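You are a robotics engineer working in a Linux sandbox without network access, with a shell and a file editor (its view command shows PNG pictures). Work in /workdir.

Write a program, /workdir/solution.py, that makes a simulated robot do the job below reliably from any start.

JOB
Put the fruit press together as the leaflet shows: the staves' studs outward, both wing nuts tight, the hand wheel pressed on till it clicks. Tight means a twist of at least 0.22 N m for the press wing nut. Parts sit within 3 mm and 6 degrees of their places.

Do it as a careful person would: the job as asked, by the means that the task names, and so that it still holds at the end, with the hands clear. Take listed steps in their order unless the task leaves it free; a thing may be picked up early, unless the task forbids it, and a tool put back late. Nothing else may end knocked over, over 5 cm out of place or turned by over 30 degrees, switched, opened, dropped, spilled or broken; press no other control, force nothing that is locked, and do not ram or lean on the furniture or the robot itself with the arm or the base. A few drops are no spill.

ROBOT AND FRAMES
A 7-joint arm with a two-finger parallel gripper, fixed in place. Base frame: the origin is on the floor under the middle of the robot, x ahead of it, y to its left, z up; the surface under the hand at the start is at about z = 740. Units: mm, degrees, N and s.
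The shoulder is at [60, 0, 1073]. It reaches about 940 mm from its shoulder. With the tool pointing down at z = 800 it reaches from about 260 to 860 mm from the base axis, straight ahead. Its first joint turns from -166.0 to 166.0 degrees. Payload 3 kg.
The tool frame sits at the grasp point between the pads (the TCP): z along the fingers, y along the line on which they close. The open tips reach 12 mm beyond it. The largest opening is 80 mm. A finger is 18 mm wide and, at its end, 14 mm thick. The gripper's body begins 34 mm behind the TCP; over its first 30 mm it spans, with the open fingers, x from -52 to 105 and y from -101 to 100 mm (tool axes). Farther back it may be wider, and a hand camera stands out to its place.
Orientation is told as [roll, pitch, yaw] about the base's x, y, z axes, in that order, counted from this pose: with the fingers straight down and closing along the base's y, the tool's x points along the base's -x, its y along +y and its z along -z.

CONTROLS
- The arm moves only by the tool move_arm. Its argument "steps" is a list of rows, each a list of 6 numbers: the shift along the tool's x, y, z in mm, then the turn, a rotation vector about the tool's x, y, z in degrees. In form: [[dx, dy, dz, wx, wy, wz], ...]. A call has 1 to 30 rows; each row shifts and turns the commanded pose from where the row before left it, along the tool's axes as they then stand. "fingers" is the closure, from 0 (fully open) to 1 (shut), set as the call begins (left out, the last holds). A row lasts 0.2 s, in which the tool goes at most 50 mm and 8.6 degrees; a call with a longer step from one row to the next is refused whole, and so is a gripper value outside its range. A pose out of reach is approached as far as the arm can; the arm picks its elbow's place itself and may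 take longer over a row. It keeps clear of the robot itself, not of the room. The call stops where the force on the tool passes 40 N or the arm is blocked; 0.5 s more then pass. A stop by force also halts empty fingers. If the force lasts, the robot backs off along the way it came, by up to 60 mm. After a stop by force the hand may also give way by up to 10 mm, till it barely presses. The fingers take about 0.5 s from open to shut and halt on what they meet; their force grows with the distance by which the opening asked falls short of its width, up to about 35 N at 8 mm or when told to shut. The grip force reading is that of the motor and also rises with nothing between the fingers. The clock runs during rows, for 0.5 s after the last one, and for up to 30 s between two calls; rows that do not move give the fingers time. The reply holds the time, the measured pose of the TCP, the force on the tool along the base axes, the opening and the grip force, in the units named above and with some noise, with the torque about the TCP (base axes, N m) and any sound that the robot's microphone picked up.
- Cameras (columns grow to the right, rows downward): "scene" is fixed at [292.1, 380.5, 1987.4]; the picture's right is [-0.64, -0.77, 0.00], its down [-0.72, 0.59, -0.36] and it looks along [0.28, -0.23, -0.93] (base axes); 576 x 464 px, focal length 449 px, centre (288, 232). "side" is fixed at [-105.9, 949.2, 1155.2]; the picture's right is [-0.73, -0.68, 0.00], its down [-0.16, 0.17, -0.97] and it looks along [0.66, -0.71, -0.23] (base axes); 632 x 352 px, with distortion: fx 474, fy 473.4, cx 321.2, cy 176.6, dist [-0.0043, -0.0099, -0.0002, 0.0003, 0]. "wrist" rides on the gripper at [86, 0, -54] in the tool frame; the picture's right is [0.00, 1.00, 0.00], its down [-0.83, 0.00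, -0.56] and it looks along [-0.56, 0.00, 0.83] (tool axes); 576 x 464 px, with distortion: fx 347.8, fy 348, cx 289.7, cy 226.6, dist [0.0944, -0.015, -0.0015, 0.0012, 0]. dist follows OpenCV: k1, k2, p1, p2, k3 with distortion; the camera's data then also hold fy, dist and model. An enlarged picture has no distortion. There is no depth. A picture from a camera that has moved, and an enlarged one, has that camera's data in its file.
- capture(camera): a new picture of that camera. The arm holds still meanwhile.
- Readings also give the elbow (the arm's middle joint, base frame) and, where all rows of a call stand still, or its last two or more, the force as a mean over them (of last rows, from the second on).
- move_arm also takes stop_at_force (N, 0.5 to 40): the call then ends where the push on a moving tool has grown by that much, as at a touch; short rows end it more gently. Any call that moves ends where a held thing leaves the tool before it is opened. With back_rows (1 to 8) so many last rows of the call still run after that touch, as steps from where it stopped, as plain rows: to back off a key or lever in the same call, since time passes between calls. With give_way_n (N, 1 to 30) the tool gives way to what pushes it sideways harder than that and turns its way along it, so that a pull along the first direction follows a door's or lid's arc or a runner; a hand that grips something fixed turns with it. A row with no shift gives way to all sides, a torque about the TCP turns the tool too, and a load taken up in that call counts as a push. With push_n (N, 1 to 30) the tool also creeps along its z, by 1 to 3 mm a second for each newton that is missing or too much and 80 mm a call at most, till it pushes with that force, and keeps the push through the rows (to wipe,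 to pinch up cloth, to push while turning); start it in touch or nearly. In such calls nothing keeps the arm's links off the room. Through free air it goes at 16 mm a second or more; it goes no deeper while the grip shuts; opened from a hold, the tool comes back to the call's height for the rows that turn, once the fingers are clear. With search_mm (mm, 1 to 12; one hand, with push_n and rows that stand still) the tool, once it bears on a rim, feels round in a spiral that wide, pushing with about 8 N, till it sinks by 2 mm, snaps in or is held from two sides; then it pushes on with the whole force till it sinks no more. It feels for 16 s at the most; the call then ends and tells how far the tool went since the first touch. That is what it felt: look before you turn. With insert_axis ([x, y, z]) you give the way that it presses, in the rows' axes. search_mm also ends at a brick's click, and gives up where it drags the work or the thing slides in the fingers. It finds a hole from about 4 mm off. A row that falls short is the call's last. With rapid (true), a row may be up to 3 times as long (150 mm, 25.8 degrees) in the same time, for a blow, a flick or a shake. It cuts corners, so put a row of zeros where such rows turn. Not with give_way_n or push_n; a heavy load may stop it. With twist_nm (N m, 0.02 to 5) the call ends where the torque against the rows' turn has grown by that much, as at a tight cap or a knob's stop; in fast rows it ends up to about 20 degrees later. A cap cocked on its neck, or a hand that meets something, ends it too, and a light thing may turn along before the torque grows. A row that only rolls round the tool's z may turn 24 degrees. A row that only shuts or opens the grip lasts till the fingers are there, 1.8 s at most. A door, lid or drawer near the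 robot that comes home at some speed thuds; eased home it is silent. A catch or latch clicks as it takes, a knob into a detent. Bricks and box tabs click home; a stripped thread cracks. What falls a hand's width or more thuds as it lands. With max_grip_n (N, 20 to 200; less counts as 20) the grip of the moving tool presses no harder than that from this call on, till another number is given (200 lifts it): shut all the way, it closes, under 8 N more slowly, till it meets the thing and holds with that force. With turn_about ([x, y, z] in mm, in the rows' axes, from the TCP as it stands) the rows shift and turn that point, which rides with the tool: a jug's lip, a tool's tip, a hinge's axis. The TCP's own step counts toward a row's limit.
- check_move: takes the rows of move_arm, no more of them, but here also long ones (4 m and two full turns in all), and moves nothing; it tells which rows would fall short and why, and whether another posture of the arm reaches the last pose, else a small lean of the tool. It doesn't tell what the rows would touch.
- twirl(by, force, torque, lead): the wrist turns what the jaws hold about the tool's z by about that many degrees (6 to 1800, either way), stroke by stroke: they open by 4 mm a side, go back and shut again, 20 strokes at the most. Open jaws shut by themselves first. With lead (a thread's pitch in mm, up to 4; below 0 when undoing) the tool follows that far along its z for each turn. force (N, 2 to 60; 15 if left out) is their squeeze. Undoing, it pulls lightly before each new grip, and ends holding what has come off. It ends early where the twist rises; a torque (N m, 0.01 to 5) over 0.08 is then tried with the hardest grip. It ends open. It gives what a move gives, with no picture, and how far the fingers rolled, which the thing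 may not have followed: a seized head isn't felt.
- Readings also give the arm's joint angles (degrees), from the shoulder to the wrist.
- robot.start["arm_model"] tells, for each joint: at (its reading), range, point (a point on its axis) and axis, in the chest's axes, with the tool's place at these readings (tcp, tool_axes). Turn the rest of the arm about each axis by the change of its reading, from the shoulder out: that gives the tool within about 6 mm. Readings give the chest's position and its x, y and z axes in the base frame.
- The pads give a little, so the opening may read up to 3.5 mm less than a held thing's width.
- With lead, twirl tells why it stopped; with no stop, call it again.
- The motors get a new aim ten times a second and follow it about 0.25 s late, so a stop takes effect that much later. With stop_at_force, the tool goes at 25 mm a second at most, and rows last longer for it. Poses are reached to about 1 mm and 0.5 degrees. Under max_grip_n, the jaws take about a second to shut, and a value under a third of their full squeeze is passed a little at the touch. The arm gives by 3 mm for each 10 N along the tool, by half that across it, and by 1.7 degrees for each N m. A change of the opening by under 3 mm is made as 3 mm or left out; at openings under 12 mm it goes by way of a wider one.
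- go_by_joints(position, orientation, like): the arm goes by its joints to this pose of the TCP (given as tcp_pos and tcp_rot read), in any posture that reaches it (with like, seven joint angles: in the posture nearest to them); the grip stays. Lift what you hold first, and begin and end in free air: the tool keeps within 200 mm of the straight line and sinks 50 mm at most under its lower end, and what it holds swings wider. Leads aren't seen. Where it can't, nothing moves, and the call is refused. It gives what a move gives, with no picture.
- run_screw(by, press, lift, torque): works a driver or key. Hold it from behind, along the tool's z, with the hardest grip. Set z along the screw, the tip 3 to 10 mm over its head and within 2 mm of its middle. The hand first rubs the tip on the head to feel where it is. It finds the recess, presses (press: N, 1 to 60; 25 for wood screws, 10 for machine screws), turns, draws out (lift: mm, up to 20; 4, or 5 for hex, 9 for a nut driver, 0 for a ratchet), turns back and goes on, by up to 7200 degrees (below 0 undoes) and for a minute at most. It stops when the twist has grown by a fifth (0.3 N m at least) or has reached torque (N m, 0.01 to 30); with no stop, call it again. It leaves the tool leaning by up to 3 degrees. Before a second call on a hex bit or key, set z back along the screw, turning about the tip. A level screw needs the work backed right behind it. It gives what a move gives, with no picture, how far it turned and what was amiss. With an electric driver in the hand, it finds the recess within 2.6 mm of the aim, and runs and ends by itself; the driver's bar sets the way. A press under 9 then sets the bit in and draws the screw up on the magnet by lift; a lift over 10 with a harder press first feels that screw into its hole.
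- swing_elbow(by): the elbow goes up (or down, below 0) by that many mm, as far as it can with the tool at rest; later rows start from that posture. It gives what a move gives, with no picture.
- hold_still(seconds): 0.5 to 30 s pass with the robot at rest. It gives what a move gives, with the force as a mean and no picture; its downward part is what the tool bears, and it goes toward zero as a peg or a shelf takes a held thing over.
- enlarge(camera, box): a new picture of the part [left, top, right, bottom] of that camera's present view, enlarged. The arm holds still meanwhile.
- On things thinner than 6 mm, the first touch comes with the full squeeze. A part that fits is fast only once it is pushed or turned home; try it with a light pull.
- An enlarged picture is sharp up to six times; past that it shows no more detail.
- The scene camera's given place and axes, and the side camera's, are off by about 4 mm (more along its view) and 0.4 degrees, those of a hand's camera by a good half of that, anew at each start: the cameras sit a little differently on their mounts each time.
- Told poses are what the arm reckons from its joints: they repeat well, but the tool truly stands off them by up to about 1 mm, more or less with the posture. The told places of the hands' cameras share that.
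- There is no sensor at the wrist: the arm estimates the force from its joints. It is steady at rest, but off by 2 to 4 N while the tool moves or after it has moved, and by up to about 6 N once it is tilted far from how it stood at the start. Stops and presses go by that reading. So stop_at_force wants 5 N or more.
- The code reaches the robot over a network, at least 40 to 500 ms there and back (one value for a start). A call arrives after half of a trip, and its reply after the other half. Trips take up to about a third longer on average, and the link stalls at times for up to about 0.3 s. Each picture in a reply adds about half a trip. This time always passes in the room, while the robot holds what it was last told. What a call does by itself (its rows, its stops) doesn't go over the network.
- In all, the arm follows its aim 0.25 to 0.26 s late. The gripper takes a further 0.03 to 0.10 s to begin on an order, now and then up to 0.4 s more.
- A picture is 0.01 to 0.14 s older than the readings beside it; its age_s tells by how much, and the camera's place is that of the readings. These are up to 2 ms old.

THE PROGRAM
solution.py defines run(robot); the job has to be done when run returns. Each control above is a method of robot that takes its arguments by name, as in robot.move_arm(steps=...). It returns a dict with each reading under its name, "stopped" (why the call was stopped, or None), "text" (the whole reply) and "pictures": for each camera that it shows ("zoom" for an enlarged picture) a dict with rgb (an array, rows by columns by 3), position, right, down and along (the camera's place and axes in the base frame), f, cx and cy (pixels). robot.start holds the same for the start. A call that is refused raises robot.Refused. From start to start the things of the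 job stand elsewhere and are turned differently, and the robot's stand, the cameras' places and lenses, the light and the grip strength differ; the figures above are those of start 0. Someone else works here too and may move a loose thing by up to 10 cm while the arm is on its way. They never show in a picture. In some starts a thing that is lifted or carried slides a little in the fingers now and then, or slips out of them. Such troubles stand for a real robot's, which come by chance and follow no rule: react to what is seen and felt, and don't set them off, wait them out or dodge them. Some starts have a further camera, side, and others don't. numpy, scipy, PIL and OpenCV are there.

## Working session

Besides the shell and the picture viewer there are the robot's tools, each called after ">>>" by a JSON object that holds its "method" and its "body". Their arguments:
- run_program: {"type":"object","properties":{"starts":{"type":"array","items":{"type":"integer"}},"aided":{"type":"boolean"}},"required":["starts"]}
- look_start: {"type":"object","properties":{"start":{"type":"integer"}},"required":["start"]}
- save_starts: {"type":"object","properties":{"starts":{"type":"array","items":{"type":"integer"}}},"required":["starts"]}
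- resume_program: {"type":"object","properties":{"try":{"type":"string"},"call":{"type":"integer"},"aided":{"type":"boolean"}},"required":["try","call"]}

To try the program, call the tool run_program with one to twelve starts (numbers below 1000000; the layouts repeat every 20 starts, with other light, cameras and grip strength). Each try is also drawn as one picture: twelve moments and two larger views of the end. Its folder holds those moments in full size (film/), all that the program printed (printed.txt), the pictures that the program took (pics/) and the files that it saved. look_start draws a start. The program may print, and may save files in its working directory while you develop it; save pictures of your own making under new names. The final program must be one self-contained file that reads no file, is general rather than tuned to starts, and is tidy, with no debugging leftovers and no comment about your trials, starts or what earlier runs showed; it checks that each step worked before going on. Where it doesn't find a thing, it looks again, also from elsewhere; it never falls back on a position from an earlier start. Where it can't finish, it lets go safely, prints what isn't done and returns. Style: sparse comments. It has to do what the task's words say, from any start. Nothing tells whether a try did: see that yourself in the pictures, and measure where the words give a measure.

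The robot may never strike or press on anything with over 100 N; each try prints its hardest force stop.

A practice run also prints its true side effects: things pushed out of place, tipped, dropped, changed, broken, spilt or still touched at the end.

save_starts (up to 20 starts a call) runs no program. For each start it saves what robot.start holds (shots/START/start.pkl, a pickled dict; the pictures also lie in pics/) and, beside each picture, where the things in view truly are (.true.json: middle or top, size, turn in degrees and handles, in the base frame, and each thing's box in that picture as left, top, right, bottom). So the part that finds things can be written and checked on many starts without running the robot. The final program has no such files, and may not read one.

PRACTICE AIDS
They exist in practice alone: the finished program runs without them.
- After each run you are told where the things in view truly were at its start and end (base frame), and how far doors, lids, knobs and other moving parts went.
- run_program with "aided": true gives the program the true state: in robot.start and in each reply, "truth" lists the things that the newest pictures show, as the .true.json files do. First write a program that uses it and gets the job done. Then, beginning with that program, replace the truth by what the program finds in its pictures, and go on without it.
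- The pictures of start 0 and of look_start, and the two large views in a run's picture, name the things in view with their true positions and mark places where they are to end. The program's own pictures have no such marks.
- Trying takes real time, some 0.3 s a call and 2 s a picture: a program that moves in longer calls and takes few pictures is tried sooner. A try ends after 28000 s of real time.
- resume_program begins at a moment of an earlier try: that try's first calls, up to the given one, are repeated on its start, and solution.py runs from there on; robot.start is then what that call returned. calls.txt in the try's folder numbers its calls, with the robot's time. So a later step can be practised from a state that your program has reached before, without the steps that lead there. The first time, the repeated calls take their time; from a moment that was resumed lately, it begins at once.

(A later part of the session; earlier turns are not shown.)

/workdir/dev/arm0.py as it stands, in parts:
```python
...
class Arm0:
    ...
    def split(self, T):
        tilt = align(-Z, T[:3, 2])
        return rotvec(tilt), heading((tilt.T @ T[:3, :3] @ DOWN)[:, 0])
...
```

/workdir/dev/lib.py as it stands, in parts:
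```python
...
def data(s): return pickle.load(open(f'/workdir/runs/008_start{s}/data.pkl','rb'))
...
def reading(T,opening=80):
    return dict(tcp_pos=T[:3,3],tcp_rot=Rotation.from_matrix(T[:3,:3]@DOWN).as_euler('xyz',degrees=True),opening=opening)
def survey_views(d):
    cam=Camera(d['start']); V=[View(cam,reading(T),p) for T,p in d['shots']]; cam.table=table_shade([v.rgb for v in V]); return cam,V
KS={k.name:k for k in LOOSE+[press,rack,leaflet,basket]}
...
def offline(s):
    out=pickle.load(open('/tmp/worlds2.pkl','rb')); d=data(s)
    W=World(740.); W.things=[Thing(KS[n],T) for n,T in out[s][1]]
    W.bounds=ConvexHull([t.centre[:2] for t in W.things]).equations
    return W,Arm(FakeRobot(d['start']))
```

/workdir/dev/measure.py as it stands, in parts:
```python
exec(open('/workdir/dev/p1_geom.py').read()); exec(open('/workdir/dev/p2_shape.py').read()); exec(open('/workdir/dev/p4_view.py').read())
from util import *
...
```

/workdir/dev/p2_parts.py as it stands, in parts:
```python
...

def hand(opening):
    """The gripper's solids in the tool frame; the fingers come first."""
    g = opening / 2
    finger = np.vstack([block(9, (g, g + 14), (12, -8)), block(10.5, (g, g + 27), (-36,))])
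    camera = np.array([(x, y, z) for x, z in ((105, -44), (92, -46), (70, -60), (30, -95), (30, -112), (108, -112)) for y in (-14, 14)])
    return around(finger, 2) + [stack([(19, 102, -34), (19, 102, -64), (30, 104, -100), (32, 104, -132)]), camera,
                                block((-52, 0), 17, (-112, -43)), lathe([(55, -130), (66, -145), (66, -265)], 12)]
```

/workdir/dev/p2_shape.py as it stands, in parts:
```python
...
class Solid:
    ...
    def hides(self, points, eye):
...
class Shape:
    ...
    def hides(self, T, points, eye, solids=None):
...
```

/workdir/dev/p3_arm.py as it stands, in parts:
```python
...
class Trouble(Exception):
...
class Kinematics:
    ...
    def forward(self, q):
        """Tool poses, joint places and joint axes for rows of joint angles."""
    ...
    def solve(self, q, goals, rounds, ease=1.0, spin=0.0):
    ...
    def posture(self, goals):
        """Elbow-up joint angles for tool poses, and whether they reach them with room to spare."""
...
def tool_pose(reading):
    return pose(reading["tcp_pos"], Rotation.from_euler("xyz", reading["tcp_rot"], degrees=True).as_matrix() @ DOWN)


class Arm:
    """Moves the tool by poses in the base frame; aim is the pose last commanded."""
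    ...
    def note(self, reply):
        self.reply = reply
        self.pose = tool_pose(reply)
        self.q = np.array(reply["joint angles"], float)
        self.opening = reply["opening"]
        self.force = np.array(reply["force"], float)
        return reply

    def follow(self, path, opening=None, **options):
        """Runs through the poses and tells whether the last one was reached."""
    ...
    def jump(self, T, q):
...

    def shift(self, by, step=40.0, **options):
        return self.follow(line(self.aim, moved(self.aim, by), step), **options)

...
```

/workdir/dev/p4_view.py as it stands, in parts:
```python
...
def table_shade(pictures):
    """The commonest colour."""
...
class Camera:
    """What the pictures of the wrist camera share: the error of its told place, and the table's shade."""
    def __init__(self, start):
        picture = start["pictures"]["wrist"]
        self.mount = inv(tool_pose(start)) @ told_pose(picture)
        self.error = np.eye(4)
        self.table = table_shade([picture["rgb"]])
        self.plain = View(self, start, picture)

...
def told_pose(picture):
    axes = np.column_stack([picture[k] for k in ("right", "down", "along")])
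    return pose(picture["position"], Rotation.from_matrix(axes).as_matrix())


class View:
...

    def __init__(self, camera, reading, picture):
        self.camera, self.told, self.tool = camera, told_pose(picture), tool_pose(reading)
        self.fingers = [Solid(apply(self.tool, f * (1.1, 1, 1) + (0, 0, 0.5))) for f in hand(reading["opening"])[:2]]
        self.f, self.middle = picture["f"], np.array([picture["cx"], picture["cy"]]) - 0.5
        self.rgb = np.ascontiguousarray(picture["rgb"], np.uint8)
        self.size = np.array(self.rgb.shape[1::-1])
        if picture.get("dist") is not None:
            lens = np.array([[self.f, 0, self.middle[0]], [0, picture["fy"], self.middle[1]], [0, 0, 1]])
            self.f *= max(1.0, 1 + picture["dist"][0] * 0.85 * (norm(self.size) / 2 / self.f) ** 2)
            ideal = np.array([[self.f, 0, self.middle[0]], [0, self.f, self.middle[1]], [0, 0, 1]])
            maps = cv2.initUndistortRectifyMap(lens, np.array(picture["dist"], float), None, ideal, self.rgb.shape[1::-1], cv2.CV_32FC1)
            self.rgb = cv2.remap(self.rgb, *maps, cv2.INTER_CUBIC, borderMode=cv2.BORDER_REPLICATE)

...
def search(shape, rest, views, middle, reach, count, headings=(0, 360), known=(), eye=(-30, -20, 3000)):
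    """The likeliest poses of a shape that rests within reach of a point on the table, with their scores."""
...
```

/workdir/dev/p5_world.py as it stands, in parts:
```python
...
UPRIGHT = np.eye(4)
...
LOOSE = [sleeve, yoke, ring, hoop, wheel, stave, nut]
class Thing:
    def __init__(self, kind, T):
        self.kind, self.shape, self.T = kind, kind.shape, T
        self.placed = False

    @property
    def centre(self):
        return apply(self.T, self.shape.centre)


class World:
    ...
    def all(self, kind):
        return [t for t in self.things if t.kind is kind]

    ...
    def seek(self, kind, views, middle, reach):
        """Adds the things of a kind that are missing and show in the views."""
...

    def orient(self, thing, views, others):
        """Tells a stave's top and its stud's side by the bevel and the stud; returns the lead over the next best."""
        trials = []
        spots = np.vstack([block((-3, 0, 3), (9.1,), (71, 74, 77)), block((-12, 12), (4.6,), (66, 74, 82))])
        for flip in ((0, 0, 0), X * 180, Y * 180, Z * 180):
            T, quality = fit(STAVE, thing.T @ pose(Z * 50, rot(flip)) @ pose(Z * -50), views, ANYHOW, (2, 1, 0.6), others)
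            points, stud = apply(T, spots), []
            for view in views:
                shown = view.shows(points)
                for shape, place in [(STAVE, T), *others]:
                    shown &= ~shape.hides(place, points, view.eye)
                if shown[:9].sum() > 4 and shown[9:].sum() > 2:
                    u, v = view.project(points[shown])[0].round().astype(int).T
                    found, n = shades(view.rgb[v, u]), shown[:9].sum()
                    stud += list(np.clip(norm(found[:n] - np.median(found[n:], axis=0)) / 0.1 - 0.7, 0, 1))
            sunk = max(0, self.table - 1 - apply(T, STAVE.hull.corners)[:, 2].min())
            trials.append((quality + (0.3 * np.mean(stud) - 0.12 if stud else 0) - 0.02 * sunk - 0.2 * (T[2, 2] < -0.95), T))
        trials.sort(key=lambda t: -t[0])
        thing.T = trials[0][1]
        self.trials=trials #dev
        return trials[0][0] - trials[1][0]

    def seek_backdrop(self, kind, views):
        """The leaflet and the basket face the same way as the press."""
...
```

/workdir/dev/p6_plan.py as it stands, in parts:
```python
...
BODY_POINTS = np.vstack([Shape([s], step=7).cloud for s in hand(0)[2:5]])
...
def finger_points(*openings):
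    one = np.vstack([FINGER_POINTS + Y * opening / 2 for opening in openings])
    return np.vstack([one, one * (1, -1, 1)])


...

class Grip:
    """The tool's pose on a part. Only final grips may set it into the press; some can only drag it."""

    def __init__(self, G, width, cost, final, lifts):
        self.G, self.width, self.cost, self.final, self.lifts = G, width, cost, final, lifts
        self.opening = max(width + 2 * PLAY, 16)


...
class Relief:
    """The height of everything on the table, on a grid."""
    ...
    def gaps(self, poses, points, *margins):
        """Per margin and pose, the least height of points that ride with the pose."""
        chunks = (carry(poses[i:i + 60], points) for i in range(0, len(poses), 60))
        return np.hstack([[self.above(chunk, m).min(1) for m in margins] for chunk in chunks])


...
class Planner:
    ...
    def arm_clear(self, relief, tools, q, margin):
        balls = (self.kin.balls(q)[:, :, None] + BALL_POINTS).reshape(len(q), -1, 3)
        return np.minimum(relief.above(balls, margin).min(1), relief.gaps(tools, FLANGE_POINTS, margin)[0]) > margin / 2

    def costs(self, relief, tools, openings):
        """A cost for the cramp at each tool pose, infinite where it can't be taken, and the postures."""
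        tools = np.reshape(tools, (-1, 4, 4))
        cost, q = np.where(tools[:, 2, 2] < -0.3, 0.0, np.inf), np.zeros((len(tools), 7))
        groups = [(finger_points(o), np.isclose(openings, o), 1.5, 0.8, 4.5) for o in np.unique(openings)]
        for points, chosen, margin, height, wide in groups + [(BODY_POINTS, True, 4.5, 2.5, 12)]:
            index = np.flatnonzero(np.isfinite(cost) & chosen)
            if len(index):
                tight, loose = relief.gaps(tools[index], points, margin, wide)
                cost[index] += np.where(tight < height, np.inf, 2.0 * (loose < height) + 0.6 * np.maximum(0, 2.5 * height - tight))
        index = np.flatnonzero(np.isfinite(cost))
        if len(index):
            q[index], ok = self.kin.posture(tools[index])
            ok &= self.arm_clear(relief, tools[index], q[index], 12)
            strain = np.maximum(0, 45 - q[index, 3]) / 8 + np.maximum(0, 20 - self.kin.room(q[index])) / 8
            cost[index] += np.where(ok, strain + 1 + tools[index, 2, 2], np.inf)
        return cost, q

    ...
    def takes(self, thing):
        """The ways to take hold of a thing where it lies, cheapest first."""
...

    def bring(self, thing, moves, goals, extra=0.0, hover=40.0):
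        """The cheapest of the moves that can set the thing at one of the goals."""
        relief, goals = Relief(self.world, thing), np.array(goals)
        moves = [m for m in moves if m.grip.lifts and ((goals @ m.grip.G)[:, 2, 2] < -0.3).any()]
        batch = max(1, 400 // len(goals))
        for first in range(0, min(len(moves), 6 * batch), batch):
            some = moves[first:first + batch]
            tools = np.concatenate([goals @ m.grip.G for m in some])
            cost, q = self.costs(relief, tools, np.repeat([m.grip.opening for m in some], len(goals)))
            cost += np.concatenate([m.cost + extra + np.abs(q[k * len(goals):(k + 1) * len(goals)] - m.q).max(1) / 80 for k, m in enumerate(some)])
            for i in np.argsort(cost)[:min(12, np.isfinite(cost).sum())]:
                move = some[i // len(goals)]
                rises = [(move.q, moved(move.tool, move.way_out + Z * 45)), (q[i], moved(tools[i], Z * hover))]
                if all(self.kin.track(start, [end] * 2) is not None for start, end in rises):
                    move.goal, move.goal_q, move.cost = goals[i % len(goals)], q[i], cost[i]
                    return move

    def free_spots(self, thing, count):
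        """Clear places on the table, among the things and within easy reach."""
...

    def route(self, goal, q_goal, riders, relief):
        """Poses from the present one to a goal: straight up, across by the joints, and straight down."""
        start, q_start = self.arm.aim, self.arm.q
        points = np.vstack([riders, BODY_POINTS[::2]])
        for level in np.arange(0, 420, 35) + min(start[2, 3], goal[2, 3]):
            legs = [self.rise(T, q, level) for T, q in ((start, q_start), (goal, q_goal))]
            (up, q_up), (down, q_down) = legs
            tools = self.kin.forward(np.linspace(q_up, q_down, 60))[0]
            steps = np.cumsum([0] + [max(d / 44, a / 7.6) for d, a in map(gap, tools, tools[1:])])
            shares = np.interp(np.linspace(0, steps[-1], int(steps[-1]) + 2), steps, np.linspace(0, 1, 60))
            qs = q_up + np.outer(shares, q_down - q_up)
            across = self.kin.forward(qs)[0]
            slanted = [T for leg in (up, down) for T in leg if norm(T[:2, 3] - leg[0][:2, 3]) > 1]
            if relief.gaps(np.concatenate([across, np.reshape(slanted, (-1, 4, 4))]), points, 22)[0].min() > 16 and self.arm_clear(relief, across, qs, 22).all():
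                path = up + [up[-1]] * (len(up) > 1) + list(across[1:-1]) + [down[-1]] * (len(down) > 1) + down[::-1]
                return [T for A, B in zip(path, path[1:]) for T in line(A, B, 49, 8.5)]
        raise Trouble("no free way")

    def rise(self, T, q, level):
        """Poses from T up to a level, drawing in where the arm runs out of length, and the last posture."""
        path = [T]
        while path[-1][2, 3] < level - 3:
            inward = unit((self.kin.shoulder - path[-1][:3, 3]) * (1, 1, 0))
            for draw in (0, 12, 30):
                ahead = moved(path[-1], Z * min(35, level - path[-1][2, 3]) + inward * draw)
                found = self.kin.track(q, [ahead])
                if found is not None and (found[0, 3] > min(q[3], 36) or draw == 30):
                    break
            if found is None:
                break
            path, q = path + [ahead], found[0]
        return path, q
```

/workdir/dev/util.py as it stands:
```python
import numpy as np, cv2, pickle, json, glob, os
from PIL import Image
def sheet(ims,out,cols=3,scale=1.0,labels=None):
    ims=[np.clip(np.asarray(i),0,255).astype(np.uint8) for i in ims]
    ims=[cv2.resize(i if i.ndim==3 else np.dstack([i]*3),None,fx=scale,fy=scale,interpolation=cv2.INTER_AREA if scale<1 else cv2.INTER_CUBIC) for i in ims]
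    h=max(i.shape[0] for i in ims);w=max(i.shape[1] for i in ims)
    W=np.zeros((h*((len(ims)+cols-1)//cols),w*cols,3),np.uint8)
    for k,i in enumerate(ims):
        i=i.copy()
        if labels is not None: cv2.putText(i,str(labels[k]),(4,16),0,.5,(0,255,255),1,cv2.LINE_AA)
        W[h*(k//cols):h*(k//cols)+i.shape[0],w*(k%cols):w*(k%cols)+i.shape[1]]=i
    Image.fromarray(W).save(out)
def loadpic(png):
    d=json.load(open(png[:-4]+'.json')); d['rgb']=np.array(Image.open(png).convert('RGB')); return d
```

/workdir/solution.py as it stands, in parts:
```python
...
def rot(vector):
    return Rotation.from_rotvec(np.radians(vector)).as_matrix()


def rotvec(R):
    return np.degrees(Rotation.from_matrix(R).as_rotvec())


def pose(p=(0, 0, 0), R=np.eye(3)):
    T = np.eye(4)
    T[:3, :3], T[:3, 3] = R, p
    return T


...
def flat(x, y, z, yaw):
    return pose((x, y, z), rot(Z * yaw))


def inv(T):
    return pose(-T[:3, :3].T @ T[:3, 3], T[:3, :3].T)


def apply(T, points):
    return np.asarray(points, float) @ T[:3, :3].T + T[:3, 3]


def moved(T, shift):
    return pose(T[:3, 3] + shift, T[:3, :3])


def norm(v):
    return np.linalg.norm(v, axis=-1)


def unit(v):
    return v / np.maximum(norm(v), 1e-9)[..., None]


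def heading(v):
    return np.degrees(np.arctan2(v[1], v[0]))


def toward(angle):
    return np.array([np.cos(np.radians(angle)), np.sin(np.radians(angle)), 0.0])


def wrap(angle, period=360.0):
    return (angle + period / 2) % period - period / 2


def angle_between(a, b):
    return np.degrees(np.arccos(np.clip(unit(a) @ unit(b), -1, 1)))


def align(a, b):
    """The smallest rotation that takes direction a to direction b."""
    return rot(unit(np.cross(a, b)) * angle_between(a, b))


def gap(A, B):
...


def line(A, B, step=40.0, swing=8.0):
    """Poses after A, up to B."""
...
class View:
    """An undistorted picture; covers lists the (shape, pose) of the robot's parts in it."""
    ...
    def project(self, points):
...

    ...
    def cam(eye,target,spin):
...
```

```bash
cd /workdir; python3 - <<'E'
import re
p='dev/p6_plan.py'; s=open(p).read()
old=s[s.index('    def route(self'):s.index('    def rise(self')]
new='''    def viewpoint(self, thing, distance, mount, wish=Z):
        """A tool pose and posture from which the camera sees a thing, from as near the wished side as the room allows."""
        relief, points = Relief(self.world), apply(thing.T, thing.shape.cloud[::1 + len(thing.shape.cloud) // 60])
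        screens, tools, extra = self.world.screens(thing.centre, thing), [], []
        for side in [Z] + [rot(Z * a) @ rot(Y * lean) @ Z for lean in (18, 36) for a in range(0, 360, 45)]:
            for far in (1, 1.4):
                eye = thing.centre + side * distance * far
                hidden = np.any([shape.hides(T, points, eye) for shape, T in screens] + [points[:, 0] * 0], axis=0).mean()
                tools += [aimed(eye, thing.centre, spin) @ inv(mount) for spin in range(0, 360, 45)]
                extra += [angle_between(side, wish) / 18 + 10 * hidden + 6 * (far - 1)] * 8
        tools = np.array(tools)
        cost, q = self.costs(relief, tools, [40] * len(tools))
        cost += extra + np.abs(q - self.arm.q).max(1) / 50
        cost[relief.gaps(tools, np.vstack([finger_points(0, 80)[::5], BODY_POINTS[::5]]), 27)[0] < 30] = np.inf
        if not np.isfinite(cost.min()):
            raise Trouble(f"the {thing.kind.name} can't be looked at")
        return tools[cost.argmin()], q[cost.argmin()]

    def route(self, goal, q_goal, riders, relief):
        """The way to a goal: poses up and then across by the joints, the posture there, and poses straight down."""
        start, q_start = self.arm.aim, self.arm.q
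        points = np.vstack([riders, BODY_POINTS[::2]])
        for level in np.arange(0, 420, 35) + min(start[2, 3], goal[2, 3]):
            (up, q_up), (down, q_down) = (self.rise(T, q, level) for T, q in ((start, q_start), (goal, q_goal)))
            tools = self.kin.forward(np.linspace(q_up, q_down, 60))[0]
            steps = np.cumsum([0] + [max(d / 44, a / 7.6) for d, a in map(gap, tools, tools[1:])])
            shares = np.interp(np.linspace(0, steps[-1], int(steps[-1]) + 2), steps, np.linspace(0, 1, 60))
            qs = q_up + np.outer(shares, q_down - q_up)
            across = self.kin.forward(qs)[0]
            slanted = [T for leg in (up, down) for T in leg if norm(T[:2, 3] - leg[0][:2, 3]) > 1]
            if relief.gaps(np.concatenate([across, np.reshape(slanted, (-1, 4, 4))]), points, 22)[0].min() > 16 and self.arm_clear(relief, across, qs, 22).all():
                return up + up[1:][-1:] + list(across[1:-1]) + down[-1:], q_down, down[::-1]
        raise Trouble("no free way")

'''
s=s.replace(old,new)
s=s.replace('''class Grip:''','''def aimed(eye, target, spin):
    z = unit(target - eye)
    x = unit(np.cross(toward(spin), z))
    return pose(eye, np.column_stack([x, np.cross(z, x), z]))


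class Grip:''')
s=s.replace('''        path = [T]
        while path[-1][2, 3] < level - 3:''','''        path, q = [T], self.kin.solve(q[None], T[None], 8)[0][0]
        while path[-1][2, 3] < level - 3:''')
open(p,'w').write(s)

p='dev/p3_arm.py'; s=open(p).read()
s=s.replace('''    def shift(self, by''','''    def through(self, poses, step=49.0, **options):
        poses = [self.aim, *poses]
        return self.follow([T for A, B in zip(poses, poses[1:]) for T in line(A, B, step, 8.5)], **options)

    def shift(self, by''')
open(p,'w').write(s)

p='dev/p5_world.py'; s=open(p).read()
s=s.replace('''        self.placed = False
''','''        self.placed, self.views, self.failed = False, [], []
''')
s=s.replace('''    def orient(self''','''    def refit(self, thing, view):
        """Follows a thing into a new view; tells whether it is still there."""
        shape, others = thing.shape, self.screens(thing.centre, thing)
        doubt = np.array(thing.kind.doubt) * (0.4, 0.4, 0.25, 0.4, 0.4, 0.4)
        T, quality = fit(shape, thing.T, [view], doubt, (6, 4, 2, 1), others)
        say("refit", thing.kind.name, "%.2f" % quality, apply(T, shape.centre) - thing.centre, gap(T, thing.T)[1]) #dev
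        if quality < 0.75 * thing.kind.least:
            return False
        thing.views = thing.views[-2:] * bool(norm(apply(T, shape.centre) - thing.centre) < 5) + [view]
        thing.T = fit(shape, T, thing.views, doubt, (1.5, 0.8), others)[0]
        if thing.kind is stave:
            self.orient(thing, thing.views, others)
        self.settle(thing, view.eye)
        return True

    def settle(self, thing, eye):
        """Moves a thing along the line of sight onto the table if it all but touches it."""
        height = apply(thing.T, thing.shape.hull.corners)[:, 2].min() - self.table
        if height < 3:
            thing.T = moved(thing.T, (eye - thing.centre) * -height / (eye - thing.centre)[2])

    def orient(self''')
s=s.replace("        self.trials=trials #dev\n","        say('orient', np.array([t[0] for t in trials])) #dev\n")
open(p,'w').write(s)
E
cat > dev/p7_job.py <<'E'
# ---------------------------------------------------------------- looking and handling

TABLE, ABOVE = 740.0, 45.0


class Worker:
    def __init__(self, robot):
        self.robot, self.arm, self.camera = robot, Arm(robot), Camera(robot.start)
        self.world = World(TABLE)
        self.planner = Planner(self.world, self.arm)
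        self.held = self.in_hand = self.width = None

    @property
    def base(self):
        return self.world.all(press)[0].T

    def picture(self, points=None):
        """A view of the wrist camera, enlarged round the points if there are any."""
        plain = self.camera.plain
        if points is not None:
            plain.told = self.arm.pose @ self.camera.mount
            uv = plain.project(points)[0]
            half = plain.size / 2 * np.clip((np.ptp(uv, axis=0) + 50) / plain.size, 0.25, 1).max()
            middle = np.clip((uv.min(0) + uv.max(0)) / 2, half, plain.size - half)
        if points is None or half[0] > 0.42 * plain.size[0]:
            reply = self.robot.capture(camera="wrist")
        else:
            reply = self.robot.enlarge(camera="wrist", box=[int(v) for v in (*(middle - half), *(middle + half))])
        return View(self.camera, self.arm.note(reply), reply["pictures"].get("zoom") or reply["pictures"]["wrist"])

    def go(self, T, q, opening=None):
        arm = self.arm
        riders = finger_points(arm.opening, opening or arm.opening)[::3]
        if self.held:
            riders = np.vstack([riders, apply(self.in_hand, self.held.shape.cloud[::1 + len(self.held.shape.cloud) // 400])])
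        across, q_top, down = self.planner.route(T, q, riders, Relief(self.world, self.held))
        there = arm.through(across[1:])
        say("go", len(across), len(down), there, arm.q - q_top, arm.reply["stopped"]) #dev
        if not there and arm.reply["stopped"] and norm(arm.force) > 15:
            raise Trouble("the arm met something")
        if not there or np.abs(arm.q - q_top).max() > 25:
            arm.jump(down[0], q_top)
        if len(down) > 1 or opening is not None:
            arm.through(down[1:] + [T] * max(0, 3 - len(down)), opening=opening)
        if gap(arm.pose, T)[0] > 8:
            raise Trouble("the arm didn't get there")

    def sweep(self, azimuth, height, turned):
        """Views of the whole table, from a near and a far row."""
        views, kin = [], self.arm.kin
        stations = [(a, 380, 520, 0) for a in (-42, -14, 14, 42)] + [(a, 650, 690, 180) for a in (36, 12, -12, -36)]
        if self.arm.pose[2, 3] < TABLE + 330:
            self.arm.through(self.planner.rise(self.arm.aim, self.arm.q, TABLE + 380)[0][1:])
        for angle, radius, seen, spin in stations:
            out, foot = toward(azimuth + angle + turned), kin.shoulder * (1, 1, 0) + Z * TABLE
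            tools = [aimed(foot + out * (radius - draw) + Z * height, foot + out * seen, heading(out) + spin) @ inv(self.camera.mount)
                     for draw in range(0, 200, 20)]
            q, ok = kin.posture(tools)
            if ok.any() and self.arm.jump(tools[ok.argmax()], q[ok.argmax()]):
                views.append(self.picture())
        return views

    def survey(self):
        """Finds the press and everything round it."""
        world, camera, views = self.world, self.camera, []
        ahead = np.array([*self.arm.pose[:2, 3], TABLE])
        score, T = search(PRESS, UPRIGHT, [camera.plain], ahead, 550, 1)[0]
        for azimuth in np.array((0, 60, -60)) + heading((T[:3, 3] if score > 0.3 else ahead) - self.arm.kin.shoulder):
            views = self.sweep(azimuth, 490, 0)
            camera.table = table_shade([v.rgb for v in views])
            world.seek(press, views, self.arm.kin.shoulder + toward(azimuth) * 600, 450)
            if world.things:
                break
        else:
            raise Trouble("the press wasn't found")
        base = world.things[0]
        base.T = fit(PRESS, base.T, views, (20, 20, 0.3, 0.1, 0.1, 10), (5, 4, 3, 2, 1.5, 1, 1), calibrate=True)[0]
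        for kind in (leaflet, basket):
            world.seek_backdrop(kind, views)
        for kind in [rack] + LOOSE:
            world.seek(kind, views, apply(base.T, X * -70), 700)
        say("survey", score, azimuth, [(t.kind.name, round(getattr(t, "q", 0), 2)) for t in world.things]) #dev
        world.bounds = ConvexHull([t.centre[:2] for t in world.things]).equations
        close = []
        for side in (90, 180, 270):
            self.go(*self.planner.viewpoint(base, 300, camera.mount, unit(toward(azimuth + side) + 1.2 * Z)))
            close.append(self.picture(apply(base.T, PRESS.hull.corners)))
        base.T, quality = fit(PRESS, base.T, views + close, (5, 5, 0.5, 0.1, 0.1, 2), (3, 2, 1.5, 1, 0.7), world.screens(base.centre, base), calibrate=True)
        say("press", quality, base.T[:3, 3], rotvec(base.T[:3, :3]), camera.error[:3, 3], rotvec(camera.error[:3, :3])) #dev
        for thing in world.things[1:]:
            if thing.kind not in (leaflet, basket):
                thing.T = fit(thing.shape, thing.T, views, thing.kind.doubt, (3, 1.5, 1), world.screens(thing.centre, thing))[0]
                world.settle(thing, thing.centre + Z)

    def search_all(self):
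        """Looks over the table again for whatever is missing."""
        for height, turned in ((470, 6), (430, -8), (500, 14)):
            missing = [kind for kind in LOOSE if len(self.world.all(kind)) < kind.count]
            if missing:
                views = self.sweep(heading(self.base[:3, 3] - self.arm.kin.shoulder), height, turned)
                for kind in missing:
                    self.world.seek(kind, views, apply(self.base, X * -70), 700)

    def find_again(self, thing):
        """Forgets a thing that isn't where it was and looks for it, first nearby."""
        say("LOST", thing.kind.name, thing.centre) #dev
        world, views = self.world, []
        for side in (Z, toward(heading(thing.centre) + 120) + 2 * Z, toward(heading(thing.centre) - 120) + 2 * Z):
            world.things.remove(thing) if thing in world.things else None
            self.go(*self.planner.viewpoint(thing, 340, self.camera.mount, side))
            views.append(self.picture())
            if len(views) > 1:
                world.seek(thing.kind, views, thing.centre, 220)
                if len(world.all(thing.kind)) == thing.kind.count:
                    return
        self.search_all()

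    def inspect(self, thing):
        """A good look at a thing from above; tells whether it is there."""
        self.go(*self.planner.viewpoint(thing, 170 + 1.3 * thing.shape.radius, self.camera.mount))
        if self.world.refit(thing, self.picture(apply(thing.T, thing.shape.hull.corners))):
            return True
        self.find_again(thing)
        return False

    def lower(self, T, slow, force=7.0):
        """Down to a tool pose, the last millimetres by feel; returns how far above it the tool stopped."""
        arm = self.arm
        if arm.aim[2, 3] > T[2, 3] + slow + 5:
            arm.through([moved(T, Z * slow)], step=30)
        arm.through([T], step=2.5, stop_at_force=force)
        say("lower", arm.pose[:3, 3] - T[:3, 3], arm.force, arm.reply["stopped"]) #dev
        return arm.pose[2, 3] - T[2, 3]

    def take(self, thing, move):
        """Grips a thing; tells whether it is held as planned."""
        arm, grip, before = self.arm, move.grip, thing.T
        self.go(moved(move.tool, Z * ABOVE), move.q, grip.opening)
        if not self.world.refit(thing, self.picture(apply(thing.T, thing.shape.hull.corners))):
            self.find_again(thing)
            return False
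        check(thing) #dev
        tool = self.planner.retake(thing, move, before)
        if tool is None:
            say("replan") #dev
            return False
        arm.through([moved(tool, Z * ABOVE), moved(tool, Z * 18)], step=25)
        if self.lower(tool, 18) < 2.5:
            arm.grip(0)
            say("gripped", arm.opening, grip.width, arm.reply["gripper_force"], arm.force) #dev
            if -4 < arm.opening - grip.width < 1.5:
                seen = inv(arm.pose) @ thing.T
                spot = apply(grip.G, Z * 5)
                turned = pose(R=align(seen[:3, :3] @ grip.G[:3, 1], Y) @ seen[:3, :3])
                self.in_hand = moved(turned, apply(seen, spot) * (1, 0, 1) - apply(turned, spot))
                self.held, self.width, thing.views = thing, arm.opening, []
                return True
            arm.grip(max(grip.opening, arm.opening + 6))
        thing.failed.append(tool)
        arm.shift(Z * ABOVE)
        return False

    def holding(self):
        """Whether the part is still in the fingers; if not, it is looked for."""
        if self.arm.opening > self.width - 2.5:
            return True
        thing, self.held = self.held, None
        thing.T = self.arm.pose @ self.in_hand
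        thing.T = moved(thing.T, Z * (TABLE + 20 - thing.centre[2]))
        self.find_again(thing)
        return False

    def see_held(self, view):
        """Measures how the part sits in the fingers."""
        thing = self.held
        T, quality = fit(thing.shape, view.tool @ self.in_hand, [view], (3, 0.5, 3, 1.5, 5, 1.5), (5, 3, 1.5, 0.8, 0.5), frame=view.tool)
        d = inv(view.tool) @ T @ inv(self.in_hand) #dev
        say("in hand", thing.kind.name, "%.2f" % quality, d[:3, 3], rotvec(d[:3, :3])) #dev
        if quality > 0.25:
            self.in_hand = inv(view.tool) @ T
        thing.T = view.tool @ self.in_hand
        check(thing) #dev
        return quality > 0.25

    def let_go(self, opening):
        thing, self.held = self.held, None
        thing.T = self.arm.pose @ self.in_hand
        self.arm.grip(opening)
        self.arm.shift(Z * ABOVE, step=20)

    def carry(self, thing, move, height):
        """Takes a thing and brings it to a height over its goal."""
        say("MOVE", thing.kind.name, thing.centre, "cost %.1f" % move.cost, "w", move.grip.width, "G", move.grip.G[:3, 3], move.grip.G[:3, 2], "z", move.tool[:3, 2], "->", move.goal[:3, 3], move.goal[:3, 2]) #dev
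        if not self.take(thing, move):
            return False
        self.arm.through([moved(self.arm.aim, by) for by in (Z * 2, Z * 2 + move.way_out, Z * 25 + move.way_out)], step=15)
        self.go(moved(move.goal @ move.grip.G, Z * height), move.goal_q)
        return self.holding()

    def relay(self, thing, move):
        """Sets a thing down at a free place."""
        if self.carry(thing, move, 20):
            self.see_held(self.picture(apply(self.arm.pose @ self.in_hand, thing.shape.hull.corners)))
            tool = move.goal @ inv(self.in_hand)
            self.arm.through([moved(tool, Z * 20), moved(tool, Z * 4)], step=20)
            self.lower(moved(tool, Z * -2), 6, 5)
            self.let_go(move.grip.opening)
            self.world.settle(thing, thing.centre + Z)

    def fetch(self, kind, goals, height):
        """Gets a loose part of a kind into a grip that can set it at one of the goals, and holds it over that."""
        for _ in range(14):
            loose = [t for t in self.world.all(kind) if not t.placed]
            if not loose:
                self.search_all()
                if all(t.placed for t in self.world.all(kind)):
                    break
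                continue
            thing = min(loose, key=lambda t: self.planner.effort(t, goals))
            if not thing.views and not thing.known and not self.inspect(thing):
                continue
            if thing.views: check(thing) #dev
            moves = self.planner.takes(thing)
            if move := self.planner.bring(thing, [m for m in moves if m.grip.final], goals, hover=height):
                if self.carry(thing, move, height):
                    return move
            elif move := self.planner.relay(thing, moves):
                self.relay(thing, move)
                thing.known = thing in self.world.things
            else:
                raise Trouble(f"the {kind.name} can't be taken")
        raise Trouble(f"no {kind.name} could be taken")


# ---------------------------------------------------------------- the job

class Job(Worker):
    def aim_at(self, goal, reference, points):
        """The tool pose that puts the held part at the goal, from one picture of both."""
        view = self.picture(points)
        self.see_held(view)
        others = self.world.screens(reference.centre, reference)
        T, quality = fit(reference.shape, reference.T, [view], (1, 1, 0.5, 0.05, 0.05, 0.3), (2, 1, 0.6, 0.4), others, frame=pose(goal[:3, 3]))
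        seen = T @ inv(reference.T) @ goal if quality > 0.2 else goal
        say("target", reference.kind.name, "%.2f" % quality, seen[:3, 3] - goal[:3, 3], rotvec(seen[:3, :3] @ goal[:3, :3].T)) #dev
        self.last_view = view #dev
        return seen @ inv(self.in_hand)

    def insert(self, kind, goals, engage, reference, clear=6.0):
        """Sets a part onto its place, which it enters engage mm before it is home."""
        arm = self.arm
        move = self.fetch(kind, goals, engage + clear)
        thing, goal = self.held, move.goal
        corners = thing.shape.hull.corners
        low = apply(moved(goal, Z * engage), corners * (1, 1, 0.3))
        for offset in [(0, 0, 0), (0, 0, 0), X, -X, Y, -Y]:
            tool = moved(self.aim_at(goal, reference, np.vstack([low, apply(reference.T, reference.shape.hull.corners)]) if kind is stave else None), offset)
            tool = tool @ inv(arm.pose) @ arm.aim
            arm.through([moved(tool, Z * (engage + 3))], step=10)
            say("hover", arm.pose[:3, 3] - arm.aim[:3, 3]) #dev
            left = self.lower(moved(tool, Z * -1), engage + 4, 8)
            if left < 3:
                break
            arm.through([moved(tool, Z * (engage + clear))], step=15)
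        else:
            raise Trouble(f"the {kind.name} doesn't go in")
        self.let_go(move.grip.opening)
        say("PLACED", kind.name, thing.T[:3, 3] - goal[:3, 3]) #dev
        thing.T, thing.placed = goal, True
        checkpoint(self) #dev
        return thing

    def on_press(self, height, yaws, at=(0, 0)):
        return [self.base @ flat(*at, height, yaw) for yaw in yaws]

    def assemble(self):
        base = self.world.all(press)[0]
        holder = self.insert(ring, self.on_press(TRAY, range(0, 360, 45)), 10.4, base)
        for angle in (22.5, -22.5, 67.5, -67.5, 112.5, -112.5, 157.5, -157.5):
            self.insert(stave, [self.base @ flat(0, 0, TRAY + 2, angle - 90) @ pose(Y * SLOT_RADIUS)], 20, holder)


def run(robot):
    job = Job(robot)
    try:
        job.survey()
        job.assemble()
    except Trouble as trouble:
        print("Not done:", trouble)
E
python3 - <<'E'
p='/workdir/dev/p6_plan.py'; s=open(p).read()
s=s.replace('''    def bring(self''','''    def retake(self, thing, move, before):
        """The move's tool pose now that the thing is better known, or None if the move no longer fits."""
        shift, swing = gap(thing.T @ pose(thing.shape.centre), before @ pose(thing.shape.centre))
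        if shift > 12 or swing > 12 and thing.kind is not sleeve:
            return None
        spot = apply(move.tool, Z * 5)
        tool = moved(move.tool, apply(thing.T @ inv(before), spot) - spot) if thing.kind is sleeve else thing.T @ inv(before) @ move.tool
        tools = np.array([moved(tool, Z * lift) for lift in (0, 0.7, 1.4, 2.1)])
        cost = self.costs(Relief(self.world), tools, [move.grip.opening] * 4)[0]
        return tools[np.isfinite(cost).argmax()] if np.isfinite(cost).any() else None

    def effort(self, thing, goals):
        moves = self.takes(thing)
        return min([m.cost + 4 * (not m.grip.final) for m in moves], default=99) - 3 * (thing.known or bool(thing.views))

    def relay(self, thing, moves):
        """A move that sets the thing upright at a free place, or failing that as it lies."""
        spots = self.free_spots(thing, 3)
        lowest = apply(thing.T, thing.shape.hull.corners)[:, 2].min()
        rests = [UPRIGHT, pose(Z * (thing.centre[2] - lowest)) @ pose(R=thing.T[:3, :3]) @ pose(-thing.shape.centre)]
        for rest in rests:
            goals = [(flat(*spot, yaw) @ rest, cost) for spot, cost in spots for yaw in range(0, 360, 30)]
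            if move := self.bring(thing, moves, [g for g, _ in goals], np.array([c for _, c in goals])):
                return move

    def bring(self''')
s=s.replace('''        for first in range(0, min(len(moves), 6 * batch), batch):''','''        for first in range(0, min(len(moves), 12 * batch), batch):''')
open(p,'w').write(s)
p='/workdir/dev/p5_world.py'; s=open(p).read()
s=s.replace("self.placed, self.views, self.failed = False, [], []","self.placed, self.known, self.views, self.failed = False, False, [], []")
open(p,'w').write(s)
E
cat > dev/d_base.py <<'E'

# ---- dev
import time, pickle, traceback, os
np.set_printoptions(precision=1, suppress=True, linewidth=200)
class Dev: out=None; t0=time.time(); calls=0; clock=0; truth=[]; npic=0; ck=0
def say(*x):
    if Dev.out: print('%d|%.0f|c%d p%d'%(time.time()-Dev.t0,Dev.clock,Dev.calls,Dev.npic),*['%.2f'%v if isinstance(v,float) else v for v in x],file=Dev.out,flush=True)
def check(thing):
    c=[t for t in Dev.truth if t['name'].endswith(thing.kind.name)]
    if c:
        t=min(c,key=lambda t:norm(t['centre']-thing.centre))
        say('   truth',thing.kind.name,'err',thing.centre-t['centre'],'tilt %.1f/%s'%(angle_between(thing.T[:3,2],Z),t['tilt']),'yaw %.1f'%wrap(heading(thing.T[:3,0])+180-t['yaw']))
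def checkpoint(job):
    Dev.ck+=1
    st=dict(things=[(t.kind.name,t.T,t.placed) for t in job.world.things],bounds=job.world.bounds,error=job.camera.error,table=job.camera.table,aim=job.arm.aim,start=Dev.start,calls=Dev.calls)
    pickle.dump(st,open('ck%d.pkl'%Dev.calls,'wb')); say('CHECKPOINT',Dev.calls)
class Proxy:
    def __init__(s,r,start=None): s.r=r; s.start=start or r.start; s.Refused=r.Refused; Dev.start={k:(v if k!='pictures' else {'wrist':v['wrist']}) for k,v in s.start.items()}
    def __getattr__(s,n):
        f=getattr(s.r,n)
        def g(**k):
            d=f(**k); Dev.calls+=1; Dev.clock=d.get('clock',Dev.clock)
            if d.get('pictures'): Dev.npic+=1; t=d.get('truth',[]); Dev.truth=t['things'] if isinstance(t,dict) else t
            extra=[l for l in d['text'].split('\n') if l.split(':')[0] not in ('clock','tcp_pos','tcp_rot','force','wrist_torque','opening','gripper_force','joint angles','elbow','chest position','chest axes','mean force','truth') and not d.get('pictures')]
            if extra: say('   TEXT',n,' / '.join(extra)[:260])
            return d
        return g
def restore(robot,path):
    st=pickle.load(open(path,'rb')); job=Job(Proxy(robot,st['start'])); K={k.name:k for k in LOOSE+[press,rack,leaflet,basket]}
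    for n,T,placed in st['things']: job.world.things.append(Thing(K[n],T)); job.world.things[-1].placed=placed
    job.world.bounds,job.camera.error,job.camera.table=st['bounds'],st['error'],st['table']
    job.arm.note(robot.start); job.arm.aim=st['aim']; Dev.calls=st['calls']; return job
_run=run
def run(robot):
    Dev.out=open('log.txt','w'); Dev.t0=time.time()
    try: main(robot)
    except Exception: say('EXC',traceback.format_exc()); print('EXC',traceback.format_exc()[-300:])
    say('END')
def main(robot): _run(Proxy(robot))
E
cat > dev/build.py <<'E'
import sys,re
P=['p1_geom','p2_shape','p2_parts','p3_arm','p4_view','p5_world','p6_plan','p7_job']
src='\n\n\n'.join(open(f'/workdir/dev/{n}.py').read().strip('\n') for n in P)+'\n'
if sys.argv[1:]==['final']:
    src=''.join(l for l in src.splitlines(True) if not l.rstrip().endswith('#dev'))
else:
    for n in ['d_base']+sys.argv[1:]: src+='\n'+open(f'/workdir/dev/{n}.py').read()
compile(src,'solution.py','exec'); open('/workdir/solution.py','w').write(src); print(len(src.splitlines()),'lines')
E
sed -i "s/^PARTS=/def say(*a): pass\ndef check(*a): pass\nPARTS=/" dev/lib.py
cat > dev/d_a.py <<'E'
def main(robot):
    job=Job(Proxy(robot)); job.survey()
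    for t in job.world.things: say(t.kind.name,t.centre)
    checkpoint(job)
    base=job.world.all(press)[0]
    holder=job.insert(ring, job.on_press(TRAY, range(0, 360, 45)), 10.4, base)
    for angle in (22.5,-22.5):
        job.insert(stave, [job.base @ flat(0, 0, TRAY + 2, angle - 90) @ pose(Y * SLOT_RADIUS)], 20, holder)
E
python3 dev/build.py d_a
cat > /tmp/t7.py <<'E'
import sys; sys.path.insert(0,'/workdir/dev')
from lib import *
W,A=offline(0); PL=Planner(W,A); cam=Camera(data(0)['start']); B=W.all(press)[0].T
def tm(n,f):
    t=time.time(); r=f(); print(n,'%.2f'%(time.time()-t)); return r
T,q=tm('view',lambda:PL.viewpoint(W.all(press)[0],300,cam.mount,unit(Y+1.2*Z))); print(T,q)
r=tm('route',lambda:PL.route(T,q,finger_points(80),Relief(W))); print(len(r[0]),len(r[2]))
th=W.all(ring)[0]; mv=PL.takes(th); m=tm('bring',lambda:PL.bring(th,mv,[B@flat(0,0,TRAY,y) for y in range(0,360,45)])); print(m.cost,m.tool,m.q,m.goal_q)
print(PL.retake(th,m,th.T))
for th in W.all(stave):
    mv=PL.takes(th); m=tm('relay',lambda:PL.relay(th,mv)); print(th.centre,len(mv),m and (m.cost,m.grip.G[:3,3],m.grip.G[:3,2],m.goal[:3,3],m.goal[:3,2]))
E
python3 /tmp/t7.py
```

```text
1432 lines
view 0.11
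[[  0.64  -0.63   0.44 645.83]
 [ -0.09  -0.63  -0.77 239.85]
 [  0.76   0.46  -0.46 995.48]
 [  0.     0.     0.     1.  ]] [ 37.96  26.58  -0.55 102.72 -63.47  78.55 -82.36]
route 0.02
22 1
bring 0.07
2.240325390847596 [[  -0.65   -0.76   -0.    537.66]
 [  -0.76    0.65   -0.   -119.08]
 [   0.     -0.     -1.    765.12]
 [   0.      0.      0.      1.  ]] [-14.03  26.98  -0.01 136.64  -0.26  16.42 -62.97] [  10.03   45.67   -0.     91.44    0.02   42.94 -102.41]
[[  -0.65   -0.76   -0.    537.66]
 [  -0.76    0.65   -0.   -119.08]
 [   0.     -0.     -1.    765.12]
 [   0.      0.      0.      1.  ]]
relay 0.24
[585.7  425.22 769.36] 217 (np.float64(10.945429297539652), array([ 0. , -6.5, 10. ]), array([0., 1., 0.]), array([ 559.87, -168.05,  749.42]), array([-0.31, -0.95, -0.  ]))
relay 0.17
[429.47 315.45 747.18] 221 (np.float64(12.080094274993485), array([ 0.  , -9.48, 64.45]), array([ 0.  ,  0.77, -0.64]), array([467.13, 235.02, 740.  ]), array([0., 0., 1.]))
relay 0.14
[678.96 273.52 798.59] 4 (np.float64(11.730586558399489), array([ 0.99,  0.  , 94.39]), array([ 0.5 ,  0.  , -0.87]), array([ 544.28, -215.55,  740.  ]), array([0., 0., 1.]))
relay 0.18
[503.7  121.54 744.53] 25 (np.float64(8.95249062298326), array([  0.  , -11.61,  89.87]), array([ 0.  ,  0.64, -0.77]), array([470.88, 157.71, 740.  ]), array([0., 0., 1.]))
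relay 0.13
[823.36 185.53 748.22] 0 None
relay 0.13
[685.41 607.54 747.52] 0 None
relay 0.21
[548.92 503.5  749.45] 53 (np.float64(11.420055231970965), array([ 0. , -6.5, 76. ]), array([0., 1., 0.]), array([ 514.21, -255.53,  747.77]), array([0.6 , 0.8 , 0.02]))
relay 0.16
[527.53 340.95 750.63] 169 (np.float64(12.856084929314758), array([  0.  , -11.35,  47.61]), array([ 0.  ,  0.94, -0.34]), array([ 544.28, -215.55,  740.  ]), array([0., 0., 1.]))
```

```bash
cd /workdir; python3 - <<'E'
p='/workdir/dev/p6_plan.py'; s=open(p).read()
s=s.replace('''class Grip:''','''def slant_cost(tools):
    return (np.degrees(np.arccos(np.clip(-tools[..., 2, 2], -1, 1))) / 48) ** 3


class Grip:''')
s=s.replace("strain + 1 + tools[index, 2, 2]","strain + slant_cost(tools[index])")
s=s.replace('''        moves = [m for m in moves if m.grip.lifts and ((goals @ m.grip.G)[:, 2, 2] < -0.3).any()]
''','''        moves = [m for m in moves if m.grip.lifts and ((goals @ m.grip.G)[:, 2, 2] < -0.3).any()]
        moves.sort(key=lambda m: m.cost + slant_cost(goals @ m.grip.G).min())
''')
open(p,'w').write(s)
E
python3 /tmp/t7.py | tail -16 | grep -v relay; python3 dev/build.py d_a
```

```text
[585.7  425.22 769.36] 217 (np.float64(10.945262144912734), array([ 0. , -6.5, 10. ]), array([0., 1., 0.]), array([ 559.87, -168.05,  749.42]), array([-0.31, -0.95, -0.  ]))
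[429.47 315.45 747.18] 221 (np.float64(13.355361686271756), array([ 0.  , -9.48, 64.45]), array([ 0.  ,  0.77, -0.64]), array([467.13, 235.02, 740.  ]), array([0., 0., 1.]))
[678.96 273.52 798.59] 4 (np.float64(11.953479988318243), array([ 0.99,  0.  , 94.39]), array([ 0.5 ,  0.  , -0.87]), array([ 544.28, -215.55,  740.  ]), array([0., 0., 1.]))
[503.7  121.54 744.53] 25 (np.float64(9.842215572079118), array([  0.  , -11.61,  89.87]), array([ 0.  ,  0.64, -0.77]), array([470.88, 157.71, 740.  ]), array([0., 0., 1.]))
[823.36 185.53 748.22] 0 None
[685.41 607.54 747.52] 0 None
[548.92 503.5  749.45] 53 (np.float64(11.419325036827832), array([ 0. , -6.5, 76. ]), array([0., 1., 0.]), array([ 514.21, -255.53,  747.77]), array([0.6 , 0.8 , 0.02]))
[527.53 340.95 750.63] 169 (np.float64(15.334313915796786), array([  0.  , -11.35,  47.61]), array([ 0.  ,  0.94, -0.34]), array([ 544.28, -215.55,  740.  ]), array([0., 0., 1.]))
1437 lines
```

>>> {"method": "run_program", "body": {"starts": [0,18], "aided": true}}

```text
start 0: the program ran to its end; ended at 3 s after 2 calls; force stops 0; side effects: none; picture: runs/009_start0/film.png
truly, at the start (base frame, mm): stave ring middle [495.0, -81.0, 751.0], turned 162.0 degrees; basket stave middle [549.0, 504.0, 750.0], turned 173.0 degrees; basket stave middle [685.0, 609.0, 746.0], turned -154.0 degrees; basket stave middle [585.0, 426.0, 770.0], turned 102.0 degrees; basket stave middle [527.0, 342.0, 749.0], turned -59.0 degrees; basket stave middle [679.0, 274.0, 798.0], turned 30.0 degrees; basket stave middle [824.0, 187.0, 750.0], turned -58.0 degrees; basket stave middle [504.0, 122.0, 746.0], turned 173.0 degrees; basket stave middle [428.0, 316.0, 746.0], turned -25.0 degrees; basket hoop middle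 [774.0, -138.0, 749.0], turned 165.0 degrees; press yoke middle [812.0, 383.0, 789.0], turned -91.0 degrees; post sleeve middle [715.0, 435.0, 810.0], turned -90.0 degrees; post sleeve middle [715.0, 335.0, 810.0], turned -90.0 degrees; press wing nut middle [572.0, -377.0, 749.0], turned 149.0 degrees; press wing nut middle [537.0, -300.0, 749.0], turned 32.0 degrees; hand wheel middle [805.0, -337.0, 755.0], turned 32.0 degrees
truly, at the end (base frame, mm): stave ring middle [495.0, -81.0, 751.0], turned 162.0 degrees; basket stave middle [549.0, 504.0, 750.0], turned 173.0 degrees; basket stave middle [685.0, 609.0, 746.0], turned -154.0 degrees; basket stave middle [585.0, 426.0, 770.0], turned 102.0 degrees; basket stave middle [527.0, 342.0, 749.0], turned -59.0 degrees; basket stave middle [679.0, 274.0, 798.0], turned 30.0 degrees; basket stave middle [824.0, 187.0, 750.0], turned -58.0 degrees; basket stave middle [504.0, 122.0, 746.0], turned 173.0 degrees; basket stave middle [428.0, 316.0, 746.0], turned -25.0 degrees; basket hoop middle [774.0, -138.0, 749.0], turned 165.0 degrees; press yoke middle [812.0, 383.0, 789.0], turned -91.0 degrees; post sleeve middle [715.0, 435.0, 810.0], turned -90.0 degrees; post sleeve middle [715.0, 335.0, 810.0], turned -90.0 degrees; press wing nut middle [572.0, -377.0, 749.0], turned 149.0 degrees; press wing nut middle [537.0, -300.0, 749.0], turned 32.0 degrees; hand wheel middle [805.0, -337.0, 755.0], turned 32.0 degrees
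EXC ine 361, in note
    self.pose = tool_pose(reply)
                ~~~~~~~~~^^^^^^^
  File "solution.py", line 347, in tool_pose
    return pose(reading["tcp_pos"], Rotation.from_euler("xyz", reading["tcp_rot"], degrees=True).as_matrix() @ DOWN)
                ~~~~~~~^^^^^^^^^^^
KeyError: 'tcp_pos'

start 18: the program ran to its end; ended at 3 s after 2 calls; force stops 0; side effects: none; picture: runs/009_start18/film.png
truly, at the start (base frame, mm): stave ring middle [478.0, -342.0, 751.0], turned -4.0 degrees; basket stave middle [706.0, 102.0, 752.0], turned -106.0 degrees; basket stave middle [755.0, 256.0, 751.0], turned -19.0 degrees; basket stave middle [620.0, 60.0, 746.0], turned 99.0 degrees; basket stave middle [466.0, -85.0, 746.0], turned 159.0 degrees; basket stave middle [567.0, -45.0, 751.0], turned -122.0 degrees; basket stave middle [930.0, 19.0, 746.0], turned -94.0 degrees; basket stave middle [499.0, 206.0, 746.0], turned 9.0 degrees; basket stave middle [437.0, 128.0, 746.0], turned -2.0 degrees; basket hoop middle [746.0, -333.0, 749.0], turned -78.0 degrees; press yoke middle [825.0, 170.0, 789.0], turned -90.0 degrees; post sleeve middle [698.0, 278.0, 810.0], turned -90.0 degrees; post sleeve middle [698.0, 178.0, 810.0], turned -90.0 degrees; press wing nut middle [784.0, -461.0, 749.0], turned 15.0 degrees; press wing nut middle [482.0, -569.0, 749.0], turned -73.0 degrees; hand wheel middle [724.0, -566.0, 755.0], turned 153.0 degrees
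truly, at the end (base frame, mm): stave ring middle [478.0, -342.0, 751.0], turned -4.0 degrees; basket stave middle [706.0, 102.0, 752.0], turned -106.0 degrees; basket stave middle [755.0, 256.0, 751.0], turned -19.0 degrees; basket stave middle [620.0, 60.0, 746.0], turned 99.0 degrees; basket stave middle [466.0, -85.0, 746.0], turned 159.0 degrees; basket stave middle [567.0, -45.0, 751.0], turned -122.0 degrees; basket stave middle [930.0, 19.0, 746.0], turned -94.0 degrees; basket stave middle [499.0, 206.0, 746.0], turned 9.0 degrees; basket stave middle [437.0, 128.0, 746.0], turned -2.0 degrees; basket hoop middle [746.0, -333.0, 749.0], turned -78.0 degrees; press yoke middle [825.0, 170.0, 789.0], turned -90.0 degrees; post sleeve middle [698.0, 278.0, 810.0], turned -90.0 degrees; post sleeve middle [698.0, 178.0, 810.0], turned -90.0 degrees; press wing nut middle [784.0, -461.0, 749.0], turned 15.0 degrees; press wing nut middle [482.0, -569.0, 749.0], turned -73.0 degrees; hand wheel middle [724.0, -566.0, 755.0], turned 153.0 degrees
EXC ine 361, in note
    self.pose = tool_pose(reply)
                ~~~~~~~~~^^^^^^^
  File "solution.py", line 347, in tool_pose
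    return pose(reading["tcp_pos"], Rotation.from_euler("xyz", reading["tcp_rot"], degrees=True).as_matrix() @ DOWN)
                ~~~~~~~^^^^^^^^^^^
KeyError: 'tcp_pos'
```

```bash
cd /workdir; python3 - <<'E'
p='/workdir/dev/p7_job.py'; s=open(p).read()
s=s.replace("View(self.camera, self.arm.note(reply), reply[","View(self.camera, self.arm.opening, reply[")
open(p,'w').write(s)
p='/workdir/dev/p4_view.py'; s=open(p).read()
s=s.replace('''    def __init__(self, camera, reading, picture):
        self.camera, self.told, self.tool = camera, told_pose(picture), tool_pose(reading)
''','''    def __init__(self, camera, opening, picture):
        self.camera, self.told = camera, told_pose(picture)
        self.tool = self.told @ inv(camera.mount)
''').replace('hand(reading["opening"])','hand(opening)').replace("View(self, start, picture)",'View(self, start["opening"], picture)')
open(p,'w').write(s)
p='/workdir/dev/lib.py'; s=open(p).read()
s=s.replace("View(cam,reading(T),p)","View(cam,80,p)")
open(p,'w').write(s)
import sys; sys.path.insert(0,'/workdir/dev')
from lib import *
np.set_printoptions(precision=4)
d=data(0); cam,V=survey_views(d)
for (T,p),v in zip(d['shots'],V): print(gap(T,v.tool),p['right'])
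E
python3 dev/build.py d_a
```

```text
(np.float64(0.7663780417051621), np.float64(0.07286552971827136)) [0.5994 0.783  0.1663]
(np.float64(0.8664536395390835), np.float64(0.1307476433969099)) [0.0613 0.9981 0.0075]
(np.float64(0.8416226665017383), np.float64(0.08320049160582249)) [-0.5389  0.8262 -0.1647]
(np.float64(0.7113601190741026), np.float64(0.09477663905449846)) [-0.7828  0.5767 -0.2337]
(np.float64(0.4604211697200005), np.float64(0.1094009422242201)) [ 0.6142 -0.7889 -0.0205]
(np.float64(0.45941033543239707), np.float64(0.08790206314629526)) [ 0.3405 -0.9402 -0.0067]
(np.float64(0.8843862940287107), np.float64(0.06616302262169094)) [-0.0437 -0.999   0.0146]
(np.float64(1.1528795961394422), np.float64(0.1205246636364314)) [-0.4264 -0.904   0.0302]
1438 lines
```

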